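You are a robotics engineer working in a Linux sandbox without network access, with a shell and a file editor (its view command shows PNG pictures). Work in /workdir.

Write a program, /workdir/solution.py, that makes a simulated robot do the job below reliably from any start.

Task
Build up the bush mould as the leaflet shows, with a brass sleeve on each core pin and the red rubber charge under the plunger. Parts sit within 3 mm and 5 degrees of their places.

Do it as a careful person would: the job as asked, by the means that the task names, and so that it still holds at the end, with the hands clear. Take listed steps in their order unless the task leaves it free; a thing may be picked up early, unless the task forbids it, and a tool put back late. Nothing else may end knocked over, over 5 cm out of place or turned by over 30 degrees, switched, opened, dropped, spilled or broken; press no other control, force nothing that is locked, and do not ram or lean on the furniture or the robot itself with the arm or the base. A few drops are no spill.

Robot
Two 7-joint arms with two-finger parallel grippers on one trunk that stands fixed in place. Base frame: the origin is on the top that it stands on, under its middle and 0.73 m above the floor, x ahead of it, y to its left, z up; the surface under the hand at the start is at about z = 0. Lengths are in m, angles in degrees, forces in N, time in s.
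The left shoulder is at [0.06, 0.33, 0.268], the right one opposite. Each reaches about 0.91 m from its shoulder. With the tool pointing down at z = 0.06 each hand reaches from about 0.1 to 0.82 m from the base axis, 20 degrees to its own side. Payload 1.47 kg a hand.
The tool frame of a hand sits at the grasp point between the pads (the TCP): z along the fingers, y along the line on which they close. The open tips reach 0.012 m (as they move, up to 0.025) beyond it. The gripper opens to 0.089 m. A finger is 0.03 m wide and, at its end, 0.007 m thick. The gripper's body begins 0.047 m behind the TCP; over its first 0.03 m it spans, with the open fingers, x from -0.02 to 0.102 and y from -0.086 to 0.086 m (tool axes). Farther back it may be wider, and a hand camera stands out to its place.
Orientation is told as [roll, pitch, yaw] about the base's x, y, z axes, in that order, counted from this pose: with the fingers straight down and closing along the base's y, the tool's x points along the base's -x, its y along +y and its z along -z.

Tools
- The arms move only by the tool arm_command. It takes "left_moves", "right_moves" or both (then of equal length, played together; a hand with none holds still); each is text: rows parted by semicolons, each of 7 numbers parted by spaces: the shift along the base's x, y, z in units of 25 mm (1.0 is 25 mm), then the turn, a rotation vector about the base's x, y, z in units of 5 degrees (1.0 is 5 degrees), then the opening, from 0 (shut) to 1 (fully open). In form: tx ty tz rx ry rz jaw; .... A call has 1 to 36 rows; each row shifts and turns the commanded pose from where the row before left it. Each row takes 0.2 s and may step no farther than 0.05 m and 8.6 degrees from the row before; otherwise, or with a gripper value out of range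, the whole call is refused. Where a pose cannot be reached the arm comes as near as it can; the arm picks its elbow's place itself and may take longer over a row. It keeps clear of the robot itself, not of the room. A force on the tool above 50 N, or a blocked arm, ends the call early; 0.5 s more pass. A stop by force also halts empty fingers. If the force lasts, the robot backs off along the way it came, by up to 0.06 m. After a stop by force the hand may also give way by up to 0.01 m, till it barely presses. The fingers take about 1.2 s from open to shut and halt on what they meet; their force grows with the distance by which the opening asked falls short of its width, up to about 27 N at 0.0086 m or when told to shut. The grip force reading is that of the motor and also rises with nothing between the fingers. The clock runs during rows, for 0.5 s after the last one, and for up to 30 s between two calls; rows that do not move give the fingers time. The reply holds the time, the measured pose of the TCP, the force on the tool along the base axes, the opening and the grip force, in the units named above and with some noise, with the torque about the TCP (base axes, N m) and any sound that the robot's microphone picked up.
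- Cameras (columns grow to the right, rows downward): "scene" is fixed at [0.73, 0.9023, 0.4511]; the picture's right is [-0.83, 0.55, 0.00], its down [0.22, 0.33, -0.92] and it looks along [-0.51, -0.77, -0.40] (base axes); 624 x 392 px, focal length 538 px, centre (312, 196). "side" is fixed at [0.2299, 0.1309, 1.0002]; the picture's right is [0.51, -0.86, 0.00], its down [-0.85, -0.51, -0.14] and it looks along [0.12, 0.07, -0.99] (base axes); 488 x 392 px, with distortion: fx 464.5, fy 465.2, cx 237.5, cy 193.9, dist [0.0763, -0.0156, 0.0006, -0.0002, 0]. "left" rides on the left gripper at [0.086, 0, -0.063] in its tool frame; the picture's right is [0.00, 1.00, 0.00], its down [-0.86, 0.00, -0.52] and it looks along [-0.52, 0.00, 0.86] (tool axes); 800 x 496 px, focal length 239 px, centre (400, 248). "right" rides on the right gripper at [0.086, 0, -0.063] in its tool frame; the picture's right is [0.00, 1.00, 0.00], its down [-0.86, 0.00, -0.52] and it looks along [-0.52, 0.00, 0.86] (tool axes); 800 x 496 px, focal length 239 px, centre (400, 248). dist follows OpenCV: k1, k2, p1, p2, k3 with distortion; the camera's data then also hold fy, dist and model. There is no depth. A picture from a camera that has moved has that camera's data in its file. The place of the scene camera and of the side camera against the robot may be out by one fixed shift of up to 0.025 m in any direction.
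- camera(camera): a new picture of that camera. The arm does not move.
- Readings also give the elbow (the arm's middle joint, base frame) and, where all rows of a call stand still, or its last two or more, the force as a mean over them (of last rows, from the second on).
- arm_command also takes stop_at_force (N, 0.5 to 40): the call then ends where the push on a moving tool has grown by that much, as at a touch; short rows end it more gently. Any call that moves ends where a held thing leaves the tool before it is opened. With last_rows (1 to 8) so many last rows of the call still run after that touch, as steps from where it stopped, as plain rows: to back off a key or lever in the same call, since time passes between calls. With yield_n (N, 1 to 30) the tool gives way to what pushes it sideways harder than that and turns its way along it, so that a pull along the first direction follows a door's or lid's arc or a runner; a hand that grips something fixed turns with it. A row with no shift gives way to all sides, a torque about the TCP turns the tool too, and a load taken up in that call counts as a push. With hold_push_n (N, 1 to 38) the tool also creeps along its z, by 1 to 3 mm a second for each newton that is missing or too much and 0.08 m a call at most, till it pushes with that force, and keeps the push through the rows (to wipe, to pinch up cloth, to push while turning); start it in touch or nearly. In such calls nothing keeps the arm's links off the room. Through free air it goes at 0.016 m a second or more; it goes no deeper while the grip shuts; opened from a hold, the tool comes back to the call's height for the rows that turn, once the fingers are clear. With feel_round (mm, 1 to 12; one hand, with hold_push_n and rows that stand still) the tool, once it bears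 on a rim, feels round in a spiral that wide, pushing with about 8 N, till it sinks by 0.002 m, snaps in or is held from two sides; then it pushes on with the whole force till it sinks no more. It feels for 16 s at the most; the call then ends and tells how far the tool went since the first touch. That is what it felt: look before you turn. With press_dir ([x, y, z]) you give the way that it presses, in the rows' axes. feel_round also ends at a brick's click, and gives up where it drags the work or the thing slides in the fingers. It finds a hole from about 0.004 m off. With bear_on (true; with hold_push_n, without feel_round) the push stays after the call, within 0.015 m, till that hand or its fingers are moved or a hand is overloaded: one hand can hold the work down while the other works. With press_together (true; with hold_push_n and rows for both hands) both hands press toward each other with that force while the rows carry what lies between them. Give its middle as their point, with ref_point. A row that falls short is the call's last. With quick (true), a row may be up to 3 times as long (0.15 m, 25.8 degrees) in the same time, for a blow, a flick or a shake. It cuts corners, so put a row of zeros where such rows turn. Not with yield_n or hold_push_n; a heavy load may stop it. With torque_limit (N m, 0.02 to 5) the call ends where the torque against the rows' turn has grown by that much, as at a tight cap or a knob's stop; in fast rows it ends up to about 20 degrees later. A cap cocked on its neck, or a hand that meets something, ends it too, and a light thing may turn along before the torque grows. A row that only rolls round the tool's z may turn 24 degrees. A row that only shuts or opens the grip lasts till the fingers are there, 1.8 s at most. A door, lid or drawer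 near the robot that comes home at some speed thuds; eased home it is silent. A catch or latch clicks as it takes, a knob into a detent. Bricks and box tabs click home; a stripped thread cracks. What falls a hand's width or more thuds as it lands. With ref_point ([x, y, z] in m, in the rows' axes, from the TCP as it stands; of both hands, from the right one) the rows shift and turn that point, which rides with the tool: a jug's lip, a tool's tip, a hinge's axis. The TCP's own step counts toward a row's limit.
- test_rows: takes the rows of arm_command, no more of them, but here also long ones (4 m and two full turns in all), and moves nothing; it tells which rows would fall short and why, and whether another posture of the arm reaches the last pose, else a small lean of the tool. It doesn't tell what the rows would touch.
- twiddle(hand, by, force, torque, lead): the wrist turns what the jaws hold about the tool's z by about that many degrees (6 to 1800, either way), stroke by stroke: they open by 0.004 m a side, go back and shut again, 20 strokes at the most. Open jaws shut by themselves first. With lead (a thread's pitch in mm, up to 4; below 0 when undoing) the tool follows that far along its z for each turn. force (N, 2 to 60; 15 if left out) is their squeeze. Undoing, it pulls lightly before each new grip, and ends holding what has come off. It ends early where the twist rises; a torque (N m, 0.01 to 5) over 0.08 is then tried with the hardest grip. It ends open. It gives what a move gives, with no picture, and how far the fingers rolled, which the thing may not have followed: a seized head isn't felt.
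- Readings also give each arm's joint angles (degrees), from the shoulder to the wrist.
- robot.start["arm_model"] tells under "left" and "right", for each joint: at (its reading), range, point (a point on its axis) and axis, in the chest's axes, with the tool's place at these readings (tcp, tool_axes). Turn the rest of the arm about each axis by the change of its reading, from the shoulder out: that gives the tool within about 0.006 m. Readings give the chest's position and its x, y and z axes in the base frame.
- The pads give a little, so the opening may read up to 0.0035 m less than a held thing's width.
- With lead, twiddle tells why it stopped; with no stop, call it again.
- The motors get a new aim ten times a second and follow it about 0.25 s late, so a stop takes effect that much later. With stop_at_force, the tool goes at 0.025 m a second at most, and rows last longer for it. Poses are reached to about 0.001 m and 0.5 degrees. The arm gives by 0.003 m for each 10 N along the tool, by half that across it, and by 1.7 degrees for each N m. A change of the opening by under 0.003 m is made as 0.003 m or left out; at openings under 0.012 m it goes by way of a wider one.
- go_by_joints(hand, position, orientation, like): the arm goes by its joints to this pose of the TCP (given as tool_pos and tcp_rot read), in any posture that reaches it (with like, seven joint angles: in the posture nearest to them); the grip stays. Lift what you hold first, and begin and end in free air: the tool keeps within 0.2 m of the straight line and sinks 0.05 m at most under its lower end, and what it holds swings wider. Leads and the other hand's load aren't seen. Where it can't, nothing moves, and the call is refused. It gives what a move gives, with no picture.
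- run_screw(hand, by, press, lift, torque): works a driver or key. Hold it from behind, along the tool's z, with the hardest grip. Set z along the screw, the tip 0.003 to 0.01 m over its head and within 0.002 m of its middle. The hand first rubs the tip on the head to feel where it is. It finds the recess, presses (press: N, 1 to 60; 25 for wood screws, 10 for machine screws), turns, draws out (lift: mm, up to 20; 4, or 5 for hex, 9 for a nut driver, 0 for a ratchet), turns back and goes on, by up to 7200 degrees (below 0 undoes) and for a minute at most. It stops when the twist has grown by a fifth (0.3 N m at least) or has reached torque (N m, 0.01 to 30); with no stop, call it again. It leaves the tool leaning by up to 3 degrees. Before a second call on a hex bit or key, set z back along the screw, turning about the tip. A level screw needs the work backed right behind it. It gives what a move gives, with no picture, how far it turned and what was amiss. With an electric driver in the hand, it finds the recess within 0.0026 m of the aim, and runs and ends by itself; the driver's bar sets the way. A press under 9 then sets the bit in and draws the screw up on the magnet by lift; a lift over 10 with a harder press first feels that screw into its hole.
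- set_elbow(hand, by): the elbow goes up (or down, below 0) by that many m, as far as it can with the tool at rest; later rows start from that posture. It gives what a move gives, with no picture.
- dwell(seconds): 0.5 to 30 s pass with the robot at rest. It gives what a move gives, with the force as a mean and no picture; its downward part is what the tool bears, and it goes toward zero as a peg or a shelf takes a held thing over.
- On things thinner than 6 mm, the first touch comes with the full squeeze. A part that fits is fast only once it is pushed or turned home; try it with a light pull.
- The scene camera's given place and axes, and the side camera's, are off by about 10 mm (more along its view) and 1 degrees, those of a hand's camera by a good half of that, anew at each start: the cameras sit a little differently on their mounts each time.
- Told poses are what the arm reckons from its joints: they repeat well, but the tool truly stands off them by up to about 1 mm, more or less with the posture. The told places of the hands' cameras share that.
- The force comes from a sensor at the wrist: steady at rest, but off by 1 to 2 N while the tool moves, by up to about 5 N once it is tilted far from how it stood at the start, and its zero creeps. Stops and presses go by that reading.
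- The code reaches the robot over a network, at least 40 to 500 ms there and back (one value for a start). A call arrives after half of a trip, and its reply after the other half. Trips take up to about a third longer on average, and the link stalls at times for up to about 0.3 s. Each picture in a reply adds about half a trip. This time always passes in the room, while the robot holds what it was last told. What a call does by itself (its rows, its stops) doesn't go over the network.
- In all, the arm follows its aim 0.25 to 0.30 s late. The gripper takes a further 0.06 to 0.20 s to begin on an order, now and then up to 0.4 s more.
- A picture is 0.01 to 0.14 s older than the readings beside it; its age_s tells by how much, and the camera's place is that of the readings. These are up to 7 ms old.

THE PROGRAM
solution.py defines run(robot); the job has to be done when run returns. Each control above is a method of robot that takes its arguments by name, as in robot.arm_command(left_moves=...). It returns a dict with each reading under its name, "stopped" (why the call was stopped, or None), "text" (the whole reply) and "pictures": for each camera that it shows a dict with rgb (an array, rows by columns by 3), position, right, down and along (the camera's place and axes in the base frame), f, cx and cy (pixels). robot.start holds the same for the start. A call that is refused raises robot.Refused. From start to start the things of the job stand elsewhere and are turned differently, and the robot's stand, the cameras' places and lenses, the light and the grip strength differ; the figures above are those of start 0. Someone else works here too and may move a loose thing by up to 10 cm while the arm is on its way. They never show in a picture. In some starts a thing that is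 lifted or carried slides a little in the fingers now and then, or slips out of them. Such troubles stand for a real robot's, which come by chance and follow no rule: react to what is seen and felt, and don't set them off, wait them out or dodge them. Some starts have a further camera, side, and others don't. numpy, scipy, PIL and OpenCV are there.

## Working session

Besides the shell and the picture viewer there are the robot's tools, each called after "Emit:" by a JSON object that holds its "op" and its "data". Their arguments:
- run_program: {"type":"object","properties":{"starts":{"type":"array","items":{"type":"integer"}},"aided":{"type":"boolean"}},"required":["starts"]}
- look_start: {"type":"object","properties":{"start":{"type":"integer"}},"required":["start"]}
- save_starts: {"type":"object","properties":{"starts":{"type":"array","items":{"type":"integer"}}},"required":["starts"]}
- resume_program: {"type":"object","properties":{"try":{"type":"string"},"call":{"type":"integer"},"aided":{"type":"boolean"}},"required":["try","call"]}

Start 0 reads:
time_s: 0.0
left_tool_pos: [0.4165, 0.4473, 0.3495]
left_tcp_rot: [0.2, 0.1, -0.1]
left_ft_force: [0.0, 0.0, 0.0]
left_ft_torque: [0.0, 0.0, 0.0]
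left_gripper_width: 0.0887
left_grasp_force: 0.2
left_joint angles: [-52.4, -22.9, 27.3, 116.6, 10.1, 84.0, 151.9]
left_elbow: [0.036, 0.259, 0.5561]
right_tool_pos: [0.3868, 0.0638, 0.3437]
right_tcp_rot: [0.0, 0.0, 0.0]
right_ft_force: [0.0, 0.0, 0.0]
right_ft_torque: [0.0, 0.0, 0.0]
right_gripper_width: 0.0887
right_grasp_force: 0.0
right_joint angles: [45.1, 6.7, 5.7, 89.9, -0.7, 83.4, -129.2]
right_elbow: [0.1171, -0.265, 0.553]
chest position: [0.0001, 0.0, 0.2679]
chest axes: [[1.0, 0.0, 0.0], [0.0, 1.0, 0.0], [0.0, 0.0, 1.0]]
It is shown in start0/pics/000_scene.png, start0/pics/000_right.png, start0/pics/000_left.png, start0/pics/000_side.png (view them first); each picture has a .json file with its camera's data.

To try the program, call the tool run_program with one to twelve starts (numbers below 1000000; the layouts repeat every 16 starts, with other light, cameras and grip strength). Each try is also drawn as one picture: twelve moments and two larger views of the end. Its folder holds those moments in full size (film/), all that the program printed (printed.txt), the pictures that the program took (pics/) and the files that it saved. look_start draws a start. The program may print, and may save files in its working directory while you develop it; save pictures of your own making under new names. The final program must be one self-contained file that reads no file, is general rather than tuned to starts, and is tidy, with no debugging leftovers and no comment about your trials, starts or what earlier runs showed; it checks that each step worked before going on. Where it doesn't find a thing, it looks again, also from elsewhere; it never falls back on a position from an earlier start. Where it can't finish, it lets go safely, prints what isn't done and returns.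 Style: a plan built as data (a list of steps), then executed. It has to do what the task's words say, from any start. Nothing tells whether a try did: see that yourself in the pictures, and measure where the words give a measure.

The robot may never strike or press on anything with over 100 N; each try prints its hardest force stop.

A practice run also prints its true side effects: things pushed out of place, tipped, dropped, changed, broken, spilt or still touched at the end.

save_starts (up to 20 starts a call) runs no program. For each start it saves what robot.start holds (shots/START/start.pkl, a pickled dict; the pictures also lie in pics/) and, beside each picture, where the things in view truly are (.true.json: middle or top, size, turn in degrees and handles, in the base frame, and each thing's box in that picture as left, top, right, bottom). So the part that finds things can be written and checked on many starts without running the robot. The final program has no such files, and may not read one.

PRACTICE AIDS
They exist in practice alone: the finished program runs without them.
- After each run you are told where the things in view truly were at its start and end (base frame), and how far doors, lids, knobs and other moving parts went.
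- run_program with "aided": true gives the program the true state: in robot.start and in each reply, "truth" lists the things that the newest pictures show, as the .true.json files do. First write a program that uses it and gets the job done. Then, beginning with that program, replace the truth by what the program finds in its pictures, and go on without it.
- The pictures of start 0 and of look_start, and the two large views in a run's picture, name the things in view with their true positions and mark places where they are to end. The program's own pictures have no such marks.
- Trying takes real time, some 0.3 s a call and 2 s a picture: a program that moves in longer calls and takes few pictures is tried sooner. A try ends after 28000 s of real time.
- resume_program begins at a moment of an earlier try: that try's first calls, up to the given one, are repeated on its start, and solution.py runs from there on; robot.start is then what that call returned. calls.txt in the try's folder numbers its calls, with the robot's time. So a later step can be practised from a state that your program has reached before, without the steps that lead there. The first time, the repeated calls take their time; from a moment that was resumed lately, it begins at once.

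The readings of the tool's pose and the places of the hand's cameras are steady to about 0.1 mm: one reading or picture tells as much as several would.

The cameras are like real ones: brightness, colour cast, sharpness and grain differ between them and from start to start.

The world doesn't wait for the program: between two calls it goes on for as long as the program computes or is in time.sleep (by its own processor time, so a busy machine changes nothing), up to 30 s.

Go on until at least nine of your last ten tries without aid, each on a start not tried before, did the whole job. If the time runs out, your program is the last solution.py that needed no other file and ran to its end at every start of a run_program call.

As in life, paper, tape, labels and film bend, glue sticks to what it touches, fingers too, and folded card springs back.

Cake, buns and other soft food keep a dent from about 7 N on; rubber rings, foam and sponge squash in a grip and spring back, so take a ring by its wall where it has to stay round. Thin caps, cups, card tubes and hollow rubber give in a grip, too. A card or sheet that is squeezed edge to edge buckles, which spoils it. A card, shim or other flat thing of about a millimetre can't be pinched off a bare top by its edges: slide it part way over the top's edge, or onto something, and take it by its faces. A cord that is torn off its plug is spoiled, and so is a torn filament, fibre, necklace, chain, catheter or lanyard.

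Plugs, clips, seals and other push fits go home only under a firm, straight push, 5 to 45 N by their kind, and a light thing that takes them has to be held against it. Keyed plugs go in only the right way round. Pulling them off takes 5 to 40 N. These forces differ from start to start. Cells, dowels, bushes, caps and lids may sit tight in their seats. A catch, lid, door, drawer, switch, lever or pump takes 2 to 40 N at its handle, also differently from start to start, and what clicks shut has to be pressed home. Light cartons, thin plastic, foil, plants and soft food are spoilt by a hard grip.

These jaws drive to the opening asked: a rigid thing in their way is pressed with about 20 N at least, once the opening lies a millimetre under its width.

```bash
cd /workdir; ls -laR . | head -60; nproc; free -g; python3 -c "import cv2, scipy, numpy; print(cv2.__version__, scipy.__version__, numpy.__version__)"; cat start0/pics/*.json
```

```text
.:
total 16
drwxr-xr-x  4 agent agent 4096 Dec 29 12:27 .
drwxr-xr-x 22 root  root  4096 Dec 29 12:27 ..
drwxr-xr-x  2 agent agent 4096 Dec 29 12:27 pics
drwxr-xr-x  3 agent agent 4096 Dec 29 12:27 start0

./pics:
total 8
drwxr-xr-x 2 agent agent 4096 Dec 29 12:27 .
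drwxr-xr-x 4 agent agent 4096 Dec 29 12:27 ..

./start0:
total 12
drwxr-xr-x 3 agent agent 4096 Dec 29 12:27 .
drwxr-xr-x 4 agent agent 4096 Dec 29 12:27 ..
drwxr-xr-x 2 agent agent 4096 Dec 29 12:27 pics

./start0/pics:
total 1968
drwxr-xr-x 2 agent agent   4096 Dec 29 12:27 .
drwxr-xr-x 3 agent agent   4096 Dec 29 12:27 ..
-rw-r--r-- 1 agent agent    196 Jan  1  1970 000_left.json
-rw-r--r-- 1 agent agent 640239 Jan  1  1970 000_left.png
-rw-r--r-- 1 agent agent    191 Jan  1  1970 000_right.json
-rw-r--r-- 1 agent agent 639410 Jan  1  1970 000_right.png
-rw-r--r-- 1 agent agent    195 Jan  1  1970 000_scene.json
-rw-r--r-- 1 agent agent 408217 Jan  1  1970 000_scene.png
-rw-r--r-- 1 agent agent    272 Jan  1  1970 000_side.json
-rw-r--r-- 1 agent agent 290975 Jan  1  1970 000_side.png
2
               total        used        free      shared  buff/cache   available
Mem:               3           0           3           0           0           3
Swap:              0           0           0
4.12.0 1.16.1 2.3.5
{"position": [0.3298, 0.4471, 0.4126], "right": [-0.0004, 1.0, 0.0022], "down": [0.8566, -0.0009, 0.5159], "along": [0.5159, 0.0021, -0.8566], "f": 238.8, "cx": 400.0, "cy": 248.0, "age_s": 0.024}{"position": [0.3001, 0.0643, 0.408], "right": [-0.0007, 1.0, -0.0], "down": [0.8552, 0.0006, 0.5183], "along": [0.5183, 0.0003, -0.8552], "f": 238.8, "cx": 400.0, "cy": 248.0, "age_s": 0.02}{"position": [0.73, 0.9023, 0.4511], "right": [-0.8332, 0.5529, 0.0], "down": [0.2184, 0.3292, -0.9187], "along": [-0.5079, -0.7655, -0.395], "f": 538.5, "cx": 312.0, "cy": 196.0, "age_s": 0.091}{"position": [0.2299, 0.1309, 1.0002], "right": [0.5127, -0.8585, 0.0], "down": [-0.85, -0.5076, -0.1409], "along": [0.121, 0.0723, -0.99], "f": 464.5, "cx": 237.5, "cy": 193.9, "fy": 465.2,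 "dist": [0.0763, -0.0156, 0.0006, -0.0002, 0], "model": "radial", "age_s": 0.074}
```

View /workdir/start0/pics/000_scene.png

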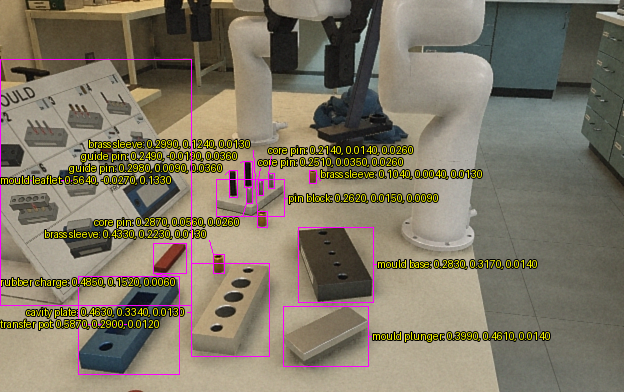

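View /workdir/start0/pics/000_right.png

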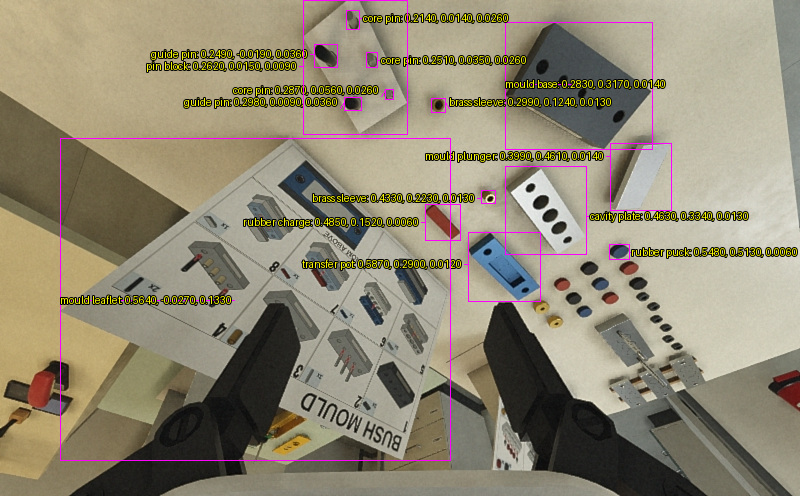

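View /workdir/start0/pics/000_left.png

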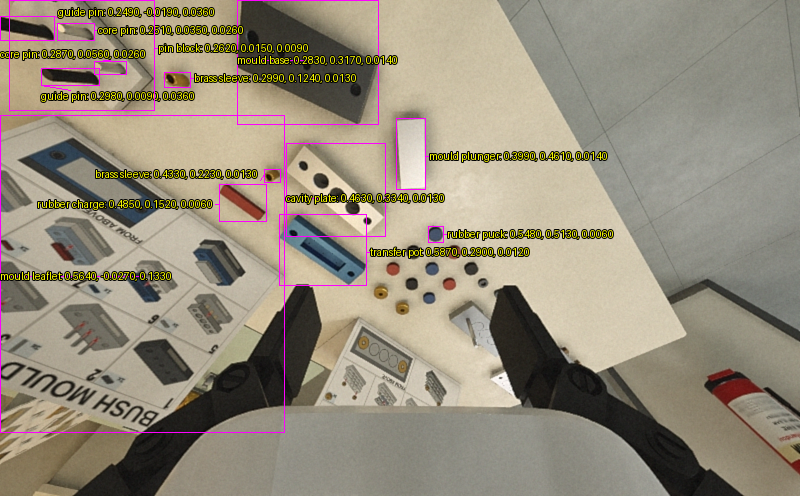

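View /workdir/start0/pics/000_side.png

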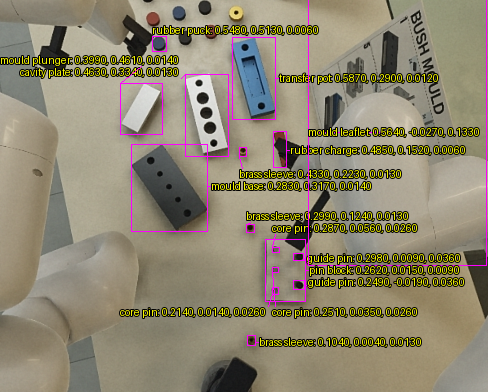

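Emit:
{"op": "save_starts", "data": {"starts": [0,1,2,3,4,5,6,7,8,9,10,11,12,13,14,15]}}

```text
shots/0: start.pkl, pics/000_scene.true.json, pics/000_right.true.json, pics/000_left.true.json, pics/000_side.true.json
shots/1: start.pkl, pics/000_scene.true.json, pics/000_right.true.json, pics/000_left.true.json, pics/000_side.true.json
shots/2: start.pkl, pics/000_scene.true.json, pics/000_right.true.json, pics/000_left.true.json, pics/000_side.true.json
shots/3: start.pkl, pics/000_scene.true.json, pics/000_right.true.json, pics/000_left.true.json, pics/000_side.true.json
shots/4: start.pkl, pics/000_scene.true.json, pics/000_right.true.json, pics/000_left.true.json, pics/000_side.true.json
shots/5: start.pkl, pics/000_scene.true.json, pics/000_right.true.json, pics/000_left.true.json, pics/000_side.true.json
shots/6: start.pkl, pics/000_scene.true.json, pics/000_right.true.json, pics/000_left.true.json, pics/000_side.true.json
shots/7: start.pkl, pics/000_scene.true.json, pics/000_right.true.json, pics/000_left.true.json, pics/000_side.true.json
shots/8: start.pkl, pics/000_scene.true.json, pics/000_right.true.json, pics/000_left.true.json, pics/000_side.true.json
shots/9: start.pkl, pics/000_scene.true.json, pics/000_right.true.json, pics/000_left.true.json, pics/000_side.true.json
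shots/10: start.pkl, pics/000_scene.true.json, pics/000_right.true.json, pics/000_left.true.json, pics/000_side.true.json
shots/11: start.pkl, pics/000_scene.true.json, pics/000_right.true.json, pics/000_left.true.json, pics/000_side.true.json
shots/12: start.pkl, pics/000_scene.true.json, pics/000_right.true.json, pics/000_left.true.json, pics/000_side.true.json
shots/13: start.pkl, pics/000_scene.true.json, pics/000_right.true.json, pics/000_left.true.json, pics/000_side.true.json
shots/14: start.pkl, pics/000_scene.true.json, pics/000_right.true.json, pics/000_left.true.json, pics/000_side.true.json
shots/15: start.pkl, pics/000_scene.true.json, pics/000_right.true.json, pics/000_left.true.json, pics/000_side.true.json
```

```bash
cd /workdir; ls -R shots/0 shots/1; cat shots/0/pics/000_right.true.json; python3 -c "
import pickle
d=pickle.load(open('shots/0/start.pkl','rb'))
for k,v in d.items():
    if k=='pictures':
        for c,p in v.items(): print(c,{a:(b.shape if hasattr(b,'shape') and b.size>10 else b) for a,b in p.items()})
    else: print(k,repr(v))
"; pip list 2>/dev/null; which gcc g++ cc
```

```text
shots/0:
pics
start.pkl

shots/0/pics:
000_left.json
000_left.png
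000_left.true.json
000_right.json
000_right.png
000_right.true.json
000_scene.json
000_scene.png
000_scene.true.json
000_side.json
000_side.png
000_side.true.json

shots/1:
pics
start.pkl

shots/1/pics:
000_left.json
000_left.png
000_left.true.json
000_right.json
000_right.png
000_right.true.json
000_scene.json
000_scene.png
000_scene.true.json
000_side.json
000_side.png
000_side.true.json
{"time_s": 0.0, "things": [{"name": "mould base", "centre": [0.283, 0.317, 0.014], "size": [0.17, 0.08, 0.028], "yaw": 66.0, "tilt": 0, "foot_top_z": [0.0, 0.028], "box": [505, 22, 652, 149]}, {"name": "core pin", "centre": [0.287, 0.056, 0.026], "size": [0.01, 0.01, 0.043], "yaw": 120.0, "tilt": 0, "foot_top_z": [0.004, 0.047], "box": [385, 89, 393, 99]}, {"name": "core pin", "centre": [0.251, 0.035, 0.026], "size": [0.01, 0.01, 0.043], "yaw": 120.0, "tilt": 0, "foot_top_z": [0.004, 0.047], "box": [366, 52, 377, 67]}, {"name": "core pin", "centre": [0.214, 0.014, 0.026], "size": [0.01, 0.01, 0.043], "yaw": 120.0, "tilt": 0, "foot_top_z": [0.004, 0.047], "box": [346, 10, 359, 29]}, {"name": "guide pin", "centre": [0.298, 0.009, 0.036], "size": [0.014, 0.014, 0.064], "yaw": 120.0, "tilt": 0, "foot_top_z": [0.004, 0.068], "box": [344, 97, 361, 110]}, {"name": "guide pin", "centre": [0.249, -0.019, 0.036], "size": [0.014, 0.014, 0.064], "yaw": 120.0, "tilt": 0, "foot_top_z": [0.004, 0.068], "box": [314, 44, 337, 67]}, {"name": "brass sleeve", "centre": [0.433, 0.223, 0.013], "size": [0.016, 0.016, 0.025], "yaw": 47.0, "tilt": 0, "foot_top_z": [0.0, 0.025], "box": [481, 190, 495, 203]}, {"name": "brass sleeve", "centre": [0.104, 0.004, 0.013], "size": [0.016, 0.016, 0.025], "yaw": -117.0, "tilt": 0, "foot_top_z": [0.0, 0.025]}, {"name": "brass sleeve", "centre": [0.299, 0.124, 0.013], "size":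 [0.016, 0.016, 0.025], "yaw": -163.0, "tilt": 0, "foot_top_z": [0.0, 0.025], "box": [431, 98, 445, 112]}, {"name": "cavity plate", "centre": [0.463, 0.334, 0.013], "size": [0.17, 0.054, 0.026], "yaw": -135.0, "tilt": 0, "foot_top_z": [0.0, 0.026], "box": [505, 166, 586, 254]}, {"name": "transfer pot", "centre": [0.587, 0.29, 0.012], "size": [0.17, 0.054, 0.024], "yaw": -134.0, "tilt": 0, "foot_top_z": [0.0, 0.024], "box": [468, 232, 540, 301]}, {"name": "rubber charge", "centre": [0.485, 0.152, 0.006], "size": [0.078, 0.022, 0.011], "yaw": -135.0, "tilt": 0, "foot_top_z": [0.0, 0.011], "box": [425, 204, 460, 240]}, {"name": "mould plunger", "centre": [0.399, 0.461, 0.014], "size": [0.104, 0.042, 0.027], "yaw": -176.0, "tilt": 0, "foot_top_z": [0.0, 0.027], "box": [610, 143, 671, 210]}, {"name": "mould leaflet", "centre": [0.564, -0.027, 0.133], "size": [0.42, 0.193, 0.265], "yaw": -138.0, "tilt": 0, "foot_top_z": [0.0, 0.265], "box": [60, 138, 450, 460]}, {"name": "pin block", "centre": [0.262, 0.015, 0.009], "size": [0.125, 0.08, 0.018], "yaw": -150.0, "tilt": 0, "foot_top_z": [0.0, 0.018], "box": [303, 0, 407, 134]}, {"name": "rubber puck", "centre": [0.548, 0.513, 0.006], "size": [0.029, 0.029, 0.012], "yaw": 135.0, "tilt": 0, "foot_top_z": [0.0, 0.013], "box": [609, 244, 629, 259]}]}stopped None
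text 'time_s: 0.0\nleft_tool_pos: [0.4165, 0.4473, 0.3495]\nleft_tcp_rot: [0.2, 0.1, -0.1]\nleft_ft_force: [0.0, 0.0, 0.0]\nleft_ft_torque: [0.0, 0.0, 0.0]\nleft_gripper_width: 0.0887\nleft_grasp_force: 0.2\nleft_joint angles: [-52.4, -22.9, 27.3, 116.6, 10.1, 84.0, 151.9]\nleft_elbow: [0.036, 0.259, 0.5561]\nright_tool_pos: [0.3868, 0.0638, 0.3437]\nright_tcp_rot: [0.0, 0.0, 0.0]\nright_ft_force: [0.0, 0.0, 0.0]\nright_ft_torque: [0.0, 0.0, 0.0]\nright_gripper_width: 0.0887\nright_grasp_force: 0.0\nright_joint angles: [45.1, 6.7, 5.7, 89.9, -0.7, 83.4, -129.2]\nright_elbow: [0.1171, -0.265, 0.553]\nchest position: [0.0001, 0.0, 0.2679]\nchest axes: [[1.0, 0.0, 0.0], [0.0, 1.0, 0.0], [0.0, 0.0, 1.0]]'
time_s 0.0
left_tool_pos [0.4165, 0.4473, 0.3495]
left_tcp_rot [0.2, 0.1, -0.1]
left_ft_force [0.0, 0.0, 0.0]
left_ft_torque [0.0, 0.0, 0.0]
left_gripper_width 0.0887
left_grasp_force 0.2
left_joint angles [-52.4, -22.9, 27.3, 116.6, 10.1, 84.0, 151.9]
left_elbow [0.036, 0.259, 0.5561]
right_tool_pos [0.3868, 0.0638, 0.3437]
right_tcp_rot [0.0, 0.0, 0.0]
right_ft_force [0.0, 0.0, 0.0]
right_ft_torque [0.0, 0.0, 0.0]
right_gripper_width 0.0887
right_grasp_force 0.0
right_joint angles [45.1, 6.7, 5.7, 89.9, -0.7, 83.4, -129.2]
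right_elbow [0.1171, -0.265, 0.553]
chest position [0.0001, 0.0, 0.2679]
chest axes [[1.0, 0.0, 0.0], [0.0, 1.0, 0.0], [0.0, 0.0, 1.0]]
scene {'position': array([0.73  , 0.9023, 0.4511]), 'right': array([-0.8332,  0.5529,  0.    ]), 'down': array([ 0.2184,  0.3292, -0.9187]), 'along': array([-0.5079, -0.7655, -0.395 ]), 'f': 538.5, 'cx': 312.0, 'cy': 196.0, 'age_s': 0.091, 'rgb': (392, 624, 3)}
right {'position': array([0.3001, 0.0643, 0.408 ]), 'right': array([-7.e-04,  1.e+00, -0.e+00]), 'down': array([8.552e-01, 6.000e-04, 5.183e-01]), 'along': array([ 5.183e-01,  3.000e-04, -8.552e-01]), 'f': 238.8, 'cx': 400.0, 'cy': 248.0, 'age_s': 0.02, 'rgb': (496, 800, 3)}
left {'position': array([0.3298, 0.4471, 0.4126]), 'right': array([-4.0e-04,  1.0e+00,  2.2e-03]), 'down': array([ 0.8566, -0.0009,  0.5159]), 'along': array([ 0.5159,  0.0021, -0.8566]), 'f': 238.8, 'cx': 400.0, 'cy': 248.0, 'age_s': 0.024, 'rgb': (496, 800, 3)}
side {'position': array([0.2299, 0.1309, 1.0002]), 'right': array([ 0.5127, -0.8585,  0.    ]), 'down': array([-0.85  , -0.5076, -0.1409]), 'along': array([ 0.121 ,  0.0723, -0.99  ]), 'f': 464.5, 'cx': 237.5, 'cy': 193.9, 'fy': 465.2, 'dist': array([ 0.0763, -0.0156,  0.0006, -0.0002,  0.    ]), 'model': 'radial', 'age_s': 0.074, 'rgb': (392, 488, 3)}
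arm_model {'left': {'at': [-52.43, -22.9, 27.3, 116.64, 10.14, 84.04, 151.88], 'range': [[-175.0, 175.0], [-116.0, 118.0], [-175.0, 175.0], [-3.0, 181.0], [-175.0, 175.0], [-95.0, 178.0], [-175.0, 175.0]], 'point': [[0.06, 0.33, 0.0], [0.06, 0.33, 0.0], [-0.0095, 0.2396, 0.2699], [0.0358, 0.259, 0.2881], [0.3499, 0.4109, 0.3283], [0.3499, 0.4109, 0.3283], [0.4167, 0.4469, 0.2313]], 'axis': [[0.0, 0.0, -1.0], [-0.7926, 0.6098, 0.0], [0.2372, 0.3084, -0.9212], [-0.4467, 0.8767, 0.1784], [-0.8775, -0.4682, 0.104], [-0.4705, 0.8824, 0.0034], [0.0017, -0.0029, 1.0]], 'slides': [False, False, False, False, False, False, False], 'tcp': [0.4165, 0.4473, 0.0815], 'tool_axes': [[-1.0, 0.001, 0.0017], [0.001, 1.0, 0.0029], [-0.0017, 0.0029, -1.0]]}, 'right': {'at': [45.06, 6.72, 5.71, 89.9, -0.69, 83.37, -129.17], 'range': [[-175.0, 175.0], [-116.0, 118.0], [-175.0, 175.0], [-3.0, 181.0], [-175.0, 175.0], [-95.0, 178.0], [-175.0, 175.0]], 'point': [[0.06, -0.33, 0.0], [0.06, -0.33, 0.0], [0.0842, -0.3057, 0.291], [0.1172, -0.2653, 0.2849], [0.3385, 0.0047, 0.3226], [0.3385, 0.0047, 0.3226], [0.3866, 0.0636, 0.2257]], 'axis': [[0.0, 0.0, 1.0], [-0.7079, 0.7064, 0.0], [0.0827, 0.0828, 0.9931], [-0.7741, 0.633, 0.0116], [0.6278, 0.7699, -0.1147], [-0.775, 0.6319, -0.0002], [0.0007, 0.0004, -1.0]], 'slides': [False, False, False, False, False, False, False], 'tcp': [0.3867, 0.0637, 0.0759], 'tool_axes': [[-1.0, 0.0005, -0.0007], [0.0005, 1.0, 0.0004], [0.0007, 0.0004, -1.0]]}}which: no gcc in (/usr/local/sbin:/usr/local/bin:/usr/sbin:/usr/bin:/sbin:/bin)
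which: no g++ in (/usr/local/sbin:/usr/local/bin:/usr/sbin:/usr/bin:/sbin:/bin)
which: no cc in (/usr/local/sbin:/usr/local/bin:/usr/sbin:/usr/bin:/sbin:/bin)
```

```bash
cd /workdir; mkdir -p tmp; cat > tmp/tab.py <<'E'
import json,pickle,glob
for s in range(16):
    d=pickle.load(open(f'shots/{s}/start.pkl','rb'))
    print('---',s,list(d['pictures']),d['left_tool_pos'],d['right_tool_pos'],d['left_tcp_rot'],d['right_tcp_rot'],d['chest position'],[ (round(p['f']),p['rgb'].shape[:2]) for p in d['pictures'].values()])
    seen={}
    for f in glob.glob(f'shots/{s}/pics/*.true.json'):
        for t in json.load(open(f))['things']:
            seen[(t['name'],tuple(t['centre']))]=t
    for k in sorted(seen):
        t=seen[k];print('  ',t['name'],t['centre'],t['size'],t['yaw'],t['tilt'])
E
python3 tmp/tab.py > tmp/tab.txt; head -90 tmp/tab.txt; grep -e --- tmp/tab.txt
```

```text
--- 0 ['scene', 'right', 'left', 'side'] [0.4165, 0.4473, 0.3495] [0.3868, 0.0638, 0.3437] [0.2, 0.1, -0.1] [0.0, 0.0, 0.0] [0.0001, 0.0, 0.2679] [(538, (392, 624)), (239, (496, 800)), (239, (496, 800)), (464, (392, 488))]
   brass sleeve [0.104, 0.004, 0.013] [0.016, 0.016, 0.025] -117.0 0
   brass sleeve [0.299, 0.124, 0.013] [0.016, 0.016, 0.025] -163.0 0
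   brass sleeve [0.433, 0.223, 0.013] [0.016, 0.016, 0.025] 47.0 0
   cavity plate [0.463, 0.334, 0.013] [0.17, 0.054, 0.026] -135.0 0
   core pin [0.214, 0.014, 0.026] [0.01, 0.01, 0.043] 120.0 0
   core pin [0.251, 0.035, 0.026] [0.01, 0.01, 0.043] 120.0 0
   core pin [0.287, 0.056, 0.026] [0.01, 0.01, 0.043] 120.0 0
   guide pin [0.249, -0.019, 0.036] [0.014, 0.014, 0.064] 120.0 0
   guide pin [0.298, 0.009, 0.036] [0.014, 0.014, 0.064] 120.0 0
   mould base [0.283, 0.317, 0.014] [0.17, 0.08, 0.028] 66.0 0
   mould leaflet [0.564, -0.027, 0.133] [0.42, 0.193, 0.265] -138.0 0
   mould plunger [0.399, 0.461, 0.014] [0.104, 0.042, 0.027] -176.0 0
   pin block [0.262, 0.015, 0.009] [0.125, 0.08, 0.018] -150.0 0
   rubber charge [0.485, 0.152, 0.006] [0.078, 0.022, 0.011] -135.0 0
   rubber puck [0.548, 0.513, 0.006] [0.029, 0.029, 0.012] 135.0 0
   transfer pot [0.587, 0.29, 0.012] [0.17, 0.054, 0.024] -134.0 0
--- 1 ['scene', 'right', 'left', 'side'] [0.3833, 0.5137, 0.3536] [0.458, 0.0673, 0.2597] [0.0, 0.0, -0.1] [0.0, 0.0, 0.0] [-0.0001, -0.0001, 0.2681] [(538, (392, 624)), (239, (496, 800)), (239, (496, 800)), (380, (392, 488))]
   brass sleeve [0.203, 0.218, 0.013] [0.016, 0.016, 0.025] 176.0 0
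   brass sleeve [0.287, 0.45, 0.013] [0.016, 0.016, 0.025] -164.0 0
   brass sleeve [0.48, 0.167, 0.013] [0.016, 0.016, 0.025] -115.0 0
   cavity plate [0.485, 0.332, 0.013] [0.17, 0.054, 0.026] -117.0 0
   core pin [0.117, 0.099, 0.026] [0.01, 0.01, 0.043] 102.0 0
   core pin [0.158, 0.108, 0.026] [0.01, 0.01, 0.043] 102.0 0
   core pin [0.199, 0.117, 0.026] [0.01, 0.01, 0.043] 102.0 0
   guide pin [0.14, 0.057, 0.036] [0.014, 0.014, 0.064] 102.0 0
   guide pin [0.195, 0.069, 0.036] [0.014, 0.014, 0.064] 102.0 0
   mould base [0.349, 0.196, 0.014] [0.17, 0.08, 0.028] -141.0 0
   mould leaflet [0.547, 0.002, 0.133] [0.42, 0.193, 0.265] -144.0 0
   mould plunger [0.444, 0.476, 0.014] [0.104, 0.042, 0.027] 104.0 0
   pin block [0.163, 0.085, 0.009] [0.125, 0.08, 0.018] -168.0 0
   rubber charge [0.201, 0.342, 0.006] [0.078, 0.022, 0.011] -99.0 0
   rubber puck [0.548, 0.513, 0.006] [0.029, 0.029, 0.012] 135.0 0
   transfer pot [0.587, 0.292, 0.012] [0.17, 0.054, 0.024] -138.0 0
--- 2 ['scene', 'right', 'left', 'side'] [0.343, 0.4087, 0.3545] [0.4628, 0.0087, 0.2735] [-0.1, 0.0, -0.1] [0.0, 0.0, 0.0] [-0.0, 0.0002, 0.2681] [(538, (392, 624)), (239, (496, 800)), (239, (496, 800)), (529, (392, 488))]
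   brass sleeve [0.264, 0.034, 0.013] [0.016, 0.016, 0.025] -171.0 0
   brass sleeve [0.313, 0.242, 0.013] [0.016, 0.016, 0.025] 69.0 0
   brass sleeve [0.429, 0.068, 0.013] [0.016, 0.016, 0.025] -139.0 0
   cavity plate [0.525, 0.447, 0.013] [0.17, 0.054, 0.026] -100.0 0
   core pin [0.306, 0.121, 0.026] [0.01, 0.01, 0.043] 123.0 0
   core pin [0.342, 0.144, 0.026] [0.01, 0.01, 0.043] 123.0 0
   core pin [0.377, 0.167, 0.026] [0.01, 0.01, 0.043] 123.0 0
   guide pin [0.344, 0.091, 0.036] [0.014, 0.014, 0.064] 123.0 0
   guide pin [0.39, 0.121, 0.036] [0.014, 0.014, 0.064] 123.0 0
   mould base [0.264, 0.358, 0.014] [0.17, 0.08, 0.028] -41.0 0
   mould leaflet [0.631, 0.035, 0.133] [0.42, 0.193, 0.265] -137.0 0
   mould plunger [0.387, 0.528, 0.014] [0.104, 0.042, 0.027] -16.0 0
   pin block [0.354, 0.125, 0.009] [0.125, 0.08, 0.018] -147.0 0
   rubber charge [0.71, 0.38, 0.006] [0.078, 0.022, 0.011] 4.0 0
   transfer pot [0.58, 0.275, 0.012] [0.17, 0.054, 0.024] 74.0 0
--- 3 ['scene', 'right', 'left', 'side'] [0.4078, 0.3756, 0.2584] [0.3894, -0.0404, 0.282] [0.0, -0.1, 0.1] [0.0, 0.0, 0.0] [-0.0, 0.0, 0.2679] [(538, (392, 624)), (239, (496, 800)), (239, (496, 800)), (401, (392, 488))]
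   brass sleeve [0.226, 0.074, 0.013] [0.016, 0.016, 0.025] -95.0 0
   brass sleeve [0.292, 0.154, 0.013] [0.016, 0.016, 0.025] -74.0 0
   brass sleeve [0.355, 0.134, 0.013] [0.016, 0.016, 0.025] -12.0 0
   cavity plate [0.67, 0.201, 0.013] [0.17, 0.054, 0.026] -93.0 0
   core pin [0.333, 0.069, 0.026] [0.01, 0.01, 0.043] 86.0 0
   core pin [0.375, 0.066, 0.026] [0.01, 0.01, 0.043] 86.0 0
   core pin [0.417, 0.063, 0.026] [0.01, 0.01, 0.043] 86.0 0
   guide pin [0.344, 0.022, 0.036] [0.014, 0.014, 0.064] 86.0 0
   guide pin [0.4, 0.018, 0.036] [0.014, 0.014, 0.064] 86.0 0
   mould base [0.482, 0.206, 0.014] [0.17, 0.08, 0.028] -140.0 0
   mould leaflet [0.59, -0.279, 0.133] [0.42, 0.193, 0.265] -179.0 0
   mould plunger [0.546, 0.041, 0.014] [0.104, 0.042, 0.027] -1.0 0
   pin block [0.374, 0.043, 0.009] [0.125, 0.08, 0.018] 176.0 0
   rubber charge [0.475, -0.062, 0.006] [0.078, 0.022, 0.011] 140.0 0
   transfer pot [0.618, -0.097, 0.012] [0.17, 0.054, 0.024] -5.0 0
--- 4 ['scene', 'right', 'left', 'side'] [0.4437, 0.4866, 0.2937] [0.3882, 0.0505, 0.2816] [0.0, 0.0, 0.0] [0.0, 0.0, 0.0] [-0.0002, 0.0001, 0.2679] [(532, (392, 624)), (239, (496, 800)), (239, (496, 800)), (388, (392, 488))]
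   brass sleeve [0.334, 0.408, 0.013] [0.016, 0.016, 0.025] 176.0 0
   brass sleeve [0.382, 0.458, 0.013] [0.016, 0.016, 0.025] -141.0 0
   brass sleeve [0.529, 0.311, 0.013] [0.016, 0.016, 0.025] -57.0 0
   cavity plate [0.47, 0.367, 0.013] [0.17, 0.054, 0.026] -144.0 0
   core pin [0.324, 0.158, 0.026] [0.01, 0.01, 0.043] 125.0 0
   core pin [0.358, 0.182, 0.026] [0.01, 0.01, 0.043] 125.0 0
   core pin [0.392, 0.206, 0.026] [0.01, 0.01, 0.043] 125.0 0
   guide pin [0.361, 0.128, 0.036] [0.014, 0.014, 0.064] 125.0 0
   guide pin [0.407, 0.16, 0.036] [0.014, 0.014, 0.064] 125.0 0
   mould base [0.255, 0.27, 0.014] [0.17, 0.08, 0.028] 2.0 0
   mould leaflet [0.658, 0.063, 0.133] [0.42, 0.193, 0.265] -140.0 0
   mould plunger [0.487, 0.578, 0.014] [0.104, 0.042, 0.027] 170.0 0
   pin block [0.371, 0.163, 0.009] [0.125, 0.08, 0.018] -145.0 0
   rubber charge [0.529, 0.175, 0.006] [0.078, 0.022, 0.011] -171.0 0
   rubber puck [0.619, 0.583, 0.006] [0.029, 0.029, 0.012] 135.0 0
   transfer pot [0.608, 0.3, 0.012] [0.17, 0.054, 0.024] 47.0 0
--- 5 ['scene', 'right', 'left', 'side'] [0.3987, 0.2348, 0.3178] [0.3852, -0.0711, 0.3532] [0.2, 0.1, -0.1] [0.0, 0.0, 0.0] [0.0001, -0.0002, 0.2679] [(538, (392, 624)), (239, (496, 800)), (239, (496, 800)), (416, (392, 488))]
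   brass sleeve [0.214, 0.187, 0.013] [0.016, 0.016, 0.025] 106.0 0
   brass sleeve [0.334, -0.139, 0.013] [0.016, 0.016, 0.025] -67.0 0
   brass sleeve [0.528, 0.209, 0.013] [0.016, 0.016, 0.025] 169.0 0
   cavity plate [0.444, -0.027, 0.013] [0.17, 0.054, 0.026] 18.0 0
   core pin [0.209, -0.009, 0.026] [0.01, 0.01, 0.043] 115.0 0
   core pin [0.248, 0.009, 0.026] [0.01, 0.01, 0.043] 115.0 0
--- 0 ['scene', 'right', 'left', 'side'] [0.4165, 0.4473, 0.3495] [0.3868, 0.0638, 0.3437] [0.2, 0.1, -0.1] [0.0, 0.0, 0.0] [0.0001, 0.0, 0.2679] [(538, (392, 624)), (239, (496, 800)), (239, (496, 800)), (464, (392, 488))]
--- 1 ['scene', 'right', 'left', 'side'] [0.3833, 0.5137, 0.3536] [0.458, 0.0673, 0.2597] [0.0, 0.0, -0.1] [0.0, 0.0, 0.0] [-0.0001, -0.0001, 0.2681] [(538, (392, 624)), (239, (496, 800)), (239, (496, 800)), (380, (392, 488))]
--- 2 ['scene', 'right', 'left', 'side'] [0.343, 0.4087, 0.3545] [0.4628, 0.0087, 0.2735] [-0.1, 0.0, -0.1] [0.0, 0.0, 0.0] [-0.0, 0.0002, 0.2681] [(538, (392, 624)), (239, (496, 800)), (239, (496, 800)), (529, (392, 488))]
--- 3 ['scene', 'right', 'left', 'side'] [0.4078, 0.3756, 0.2584] [0.3894, -0.0404, 0.282] [0.0, -0.1, 0.1] [0.0, 0.0, 0.0] [-0.0, 0.0, 0.2679] [(538, (392, 624)), (239, (496, 800)), (239, (496, 800)), (401, (392, 488))]
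--- 4 ['scene', 'right', 'left', 'side'] [0.4437, 0.4866, 0.2937] [0.3882, 0.0505, 0.2816] [0.0, 0.0, 0.0] [0.0, 0.0, 0.0] [-0.0002, 0.0001, 0.2679] [(532, (392, 624)), (239, (496, 800)), (239, (496, 800)), (388, (392, 488))]
--- 5 ['scene', 'right', 'left', 'side'] [0.3987, 0.2348, 0.3178] [0.3852, -0.0711, 0.3532] [0.2, 0.1, -0.1] [0.0, 0.0, 0.0] [0.0001, -0.0002, 0.2679] [(538, (392, 624)), (239, (496, 800)), (239, (496, 800)), (416, (392, 488))]
--- 6 ['scene', 'right', 'left', 'side'] [0.4198, 0.1949, 0.2916] [0.4307, -0.1692, 0.3008] [0.1, 0.1, 0.0] [0.0, -0.1, 0.1] [-0.0, 0.0001, 0.268] [(502, (392, 624)), (239, (496, 800)), (239, (496, 800)), (389, (392, 488))]
--- 7 ['scene', 'right', 'left', 'side'] [0.3576, 0.1587, 0.3172] [0.357, -0.1623, 0.3514] [0.0, 0.0, 0.0] [0.0, -0.1, 0.0] [-0.0001, 0.0, 0.2682] [(538, (392, 624)), (239, (496, 800)), (239, (496, 800)), (379, (392, 488))]
--- 8 ['scene', 'right', 'left', 'side'] [0.3529, 0.4881, 0.3546] [0.4591, 0.0554, 0.2715] [-0.1, 0.0, 0.0] [0.0, 0.0, 0.0] [-0.0, -0.0001, 0.268] [(538, (392, 624)), (239, (496, 800)), (239, (496, 800)), (471, (392, 488))]
--- 9 ['scene', 'right', 'left', 'side'] [0.3388, 0.4129, 0.3413] [0.3894, 0.0424, 0.2871] [0.0, 0.0, 0.0] [0.1, -0.2, 0.0] [-0.0001, 0.0001, 0.268] [(496, (392, 624)), (239, (496, 800)), (239, (496, 800)), (529, (392, 488))]
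--- 10 ['scene', 'right', 'left', 'side'] [0.3812, 0.5455, 0.354] [0.4601, 0.0487, 0.2729] [0.0, -0.1, 0.1] [0.0, 0.0, 0.0] [0.0, 0.0001, 0.2681] [(533, (392, 624)), (239, (496, 800)), (239, (496, 800)), (435, (392, 488))]
--- 11 ['scene', 'right', 'left', 'side'] [0.3926, 0.4457, 0.2836] [0.4543, 0.0888, 0.2796] [0.1, 0.1, 0.0] [0.0, 0.0, -0.1] [0.0001, -0.0001, 0.2678] [(485, (392, 624)), (239, (496, 800)), (239, (496, 800)), (430, (392, 488))]
--- 12 ['scene', 'right', 'left', 'side'] [0.3698, 0.3853, 0.3086] [0.3894, 0.0424, 0.2992] [0.0, 0.0, 0.0] [0.0, 0.0, 0.0] [-0.0001, 0.0002, 0.2681] [(538, (392, 624)), (239, (496, 800)), (239, (496, 800)), (529, (392, 488))]
--- 13 ['scene', 'right', 'left', 'side'] [0.5504, 0.33, 0.259] [0.3848, -0.0725, 0.3286] [0.0, -0.1, 0.0] [0.0, 0.0, 0.0] [0.0, -0.0, 0.2679] [(538, (392, 624)), (239, (496, 800)), (239, (496, 800)), (372, (392, 488))]
--- 14 ['scene', 'right', 'left', 'side'] [0.3854, 0.5338, 0.3539] [0.3892, 0.0448, 0.2988] [0.0, 0.0, 0.0] [0.0, 0.0, 0.0] [0.0001, -0.0001, 0.2681] [(538, (392, 624)), (239, (496, 800)), (239, (496, 800)), (403, (392, 488))]
--- 15 ['scene', 'right', 'left', 'side'] [0.3953, 0.2407, 0.3143] [0.3801, -0.0929, 0.3] [0.1, -0.1, 0.0] [0.0, 0.1, 0.1] [0.0, -0.0, 0.2679] [(538, (392, 624)), (239, (496, 800)), (239, (496, 800)), (455, (392, 488))]
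```

```bash
cd /workdir; python3 -c "
from PIL import Image
for cam in ['scene']:
  for g in range(2):
    W=Image.new('RGB',(624*3,392*3))
    for i in range(8):
        im=Image.open(f'shots/{g*8+i}/pics/000_{cam}.png').resize((624,392))
        W.paste(im,(624*(i%3),392*(i//3)))
    W.save(f'tmp/{cam}{g}.png')
"
```

```text
(no output)
```

View /workdir/tmp/scene0.png

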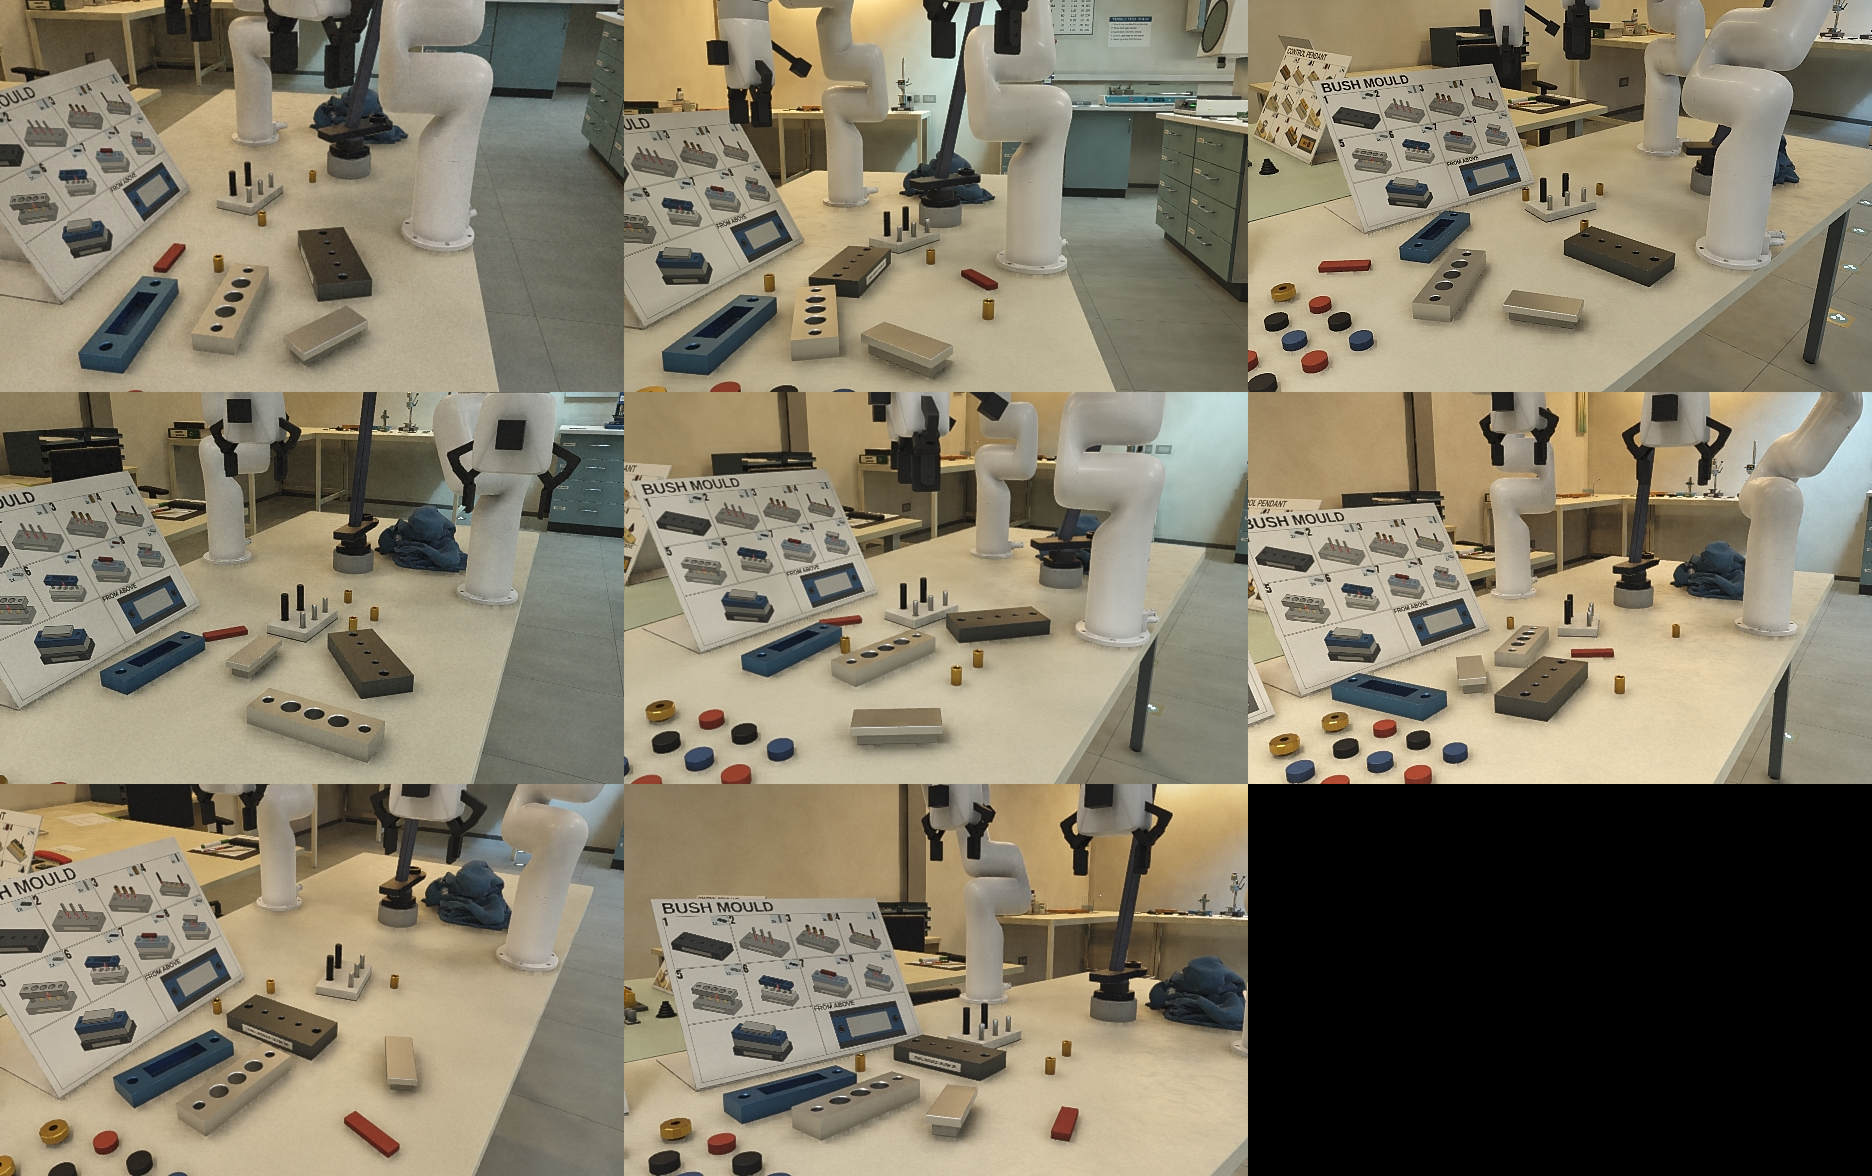

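```bash
cd /workdir; cat > tmp/plot.py <<'E'
import json,pickle,glob,cv2,numpy as np
def things(s):
    seen={}
    for f in glob.glob(f'shots/{s}/pics/*.true.json'):
        for t in json.load(open(f))['things']:
            seen[(t['name'],tuple(t['centre']))]=t
    return list(seen.values())
if __name__=='__main__':
  col={'mould base':(40,40,40),'cavity plate':(160,160,160),'transfer pot':(200,80,0),'rubber charge':(0,0,220),'mould plunger':(0,160,0),'mould leaflet':(200,0,200),'pin block':(0,200,200),'brass sleeve':(0,140,255)}
  S=450
  W=np.full((4*S,4*S+200,3),255,np.uint8)
  for s in range(16):
    im=np.full((S,S+50,3),255,np.uint8)
    P=lambda x,y:(int((0.72-y)*400),int((0.95-x)*400))
    for g in np.arange(-0.5,1,0.1):
        cv2.line(im,P(g,-1),P(g,1),(235,235,235));cv2.line(im,P(-1,g),P(1,g),(235,235,235))
    for y in (.33,-.33,0): cv2.circle(im,P(.06 if y else 0,y),26 if y else 18,(0,0,0))
    d=pickle.load(open(f'shots/{s}/start.pkl','rb'))
    for h in('left','right'): cv2.drawMarker(im,P(*d[h+'_tool_pos'][:2]),(0,0,0))
    for t in things(s):
        a=np.radians(t['yaw']);R=np.array([[np.cos(a),-np.sin(a)],[np.sin(a),np.cos(a)]])
        c=np.array([[1,1],[1,-1],[-1,-1],[-1,1]])*np.array(t['size'][:2])/2@R.T+t['centre'][:2]
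        cv2.polylines(im,[np.array([P(*p) for p in c])],True,col.get(t['name'],(0,0,0)),2)
    cv2.putText(im,str(s),(5,25),0,1,(0,0,0),2)
    W[s//4*S:s//4*S+S,s%4*(S+50):(s%4+1)*(S+50)]=im
  cv2.imwrite('tmp/lay.png',W)
E
python3 tmp/plot.py; python3 -c "
from PIL import Image
im=Image.open('shots/7/pics/000_scene.png').crop((15,105,315,315)).resize((1500,1050),Image.LANCZOS);im.save('tmp/leaf.png')"; grep -v "pin \[" tmp/tab.txt | awk '{print $1,$2}' | sort | uniq -c | sort -rn | head -30
```

```text
     48 brass sleeve
     16 transfer pot
     16 rubber charge
     16 pin block
     16 mould plunger
     16 mould leaflet
     16 mould base
     16 cavity plate
      8 rubber puck
      1 --- 9
      1 --- 8
      1 --- 7
      1 --- 6
      1 --- 5
      1 --- 4
      1 --- 3
      1 --- 2
      1 --- 15
      1 --- 14
      1 --- 13
      1 --- 12
      1 --- 11
      1 --- 10
      1 --- 1
      1 --- 0
```

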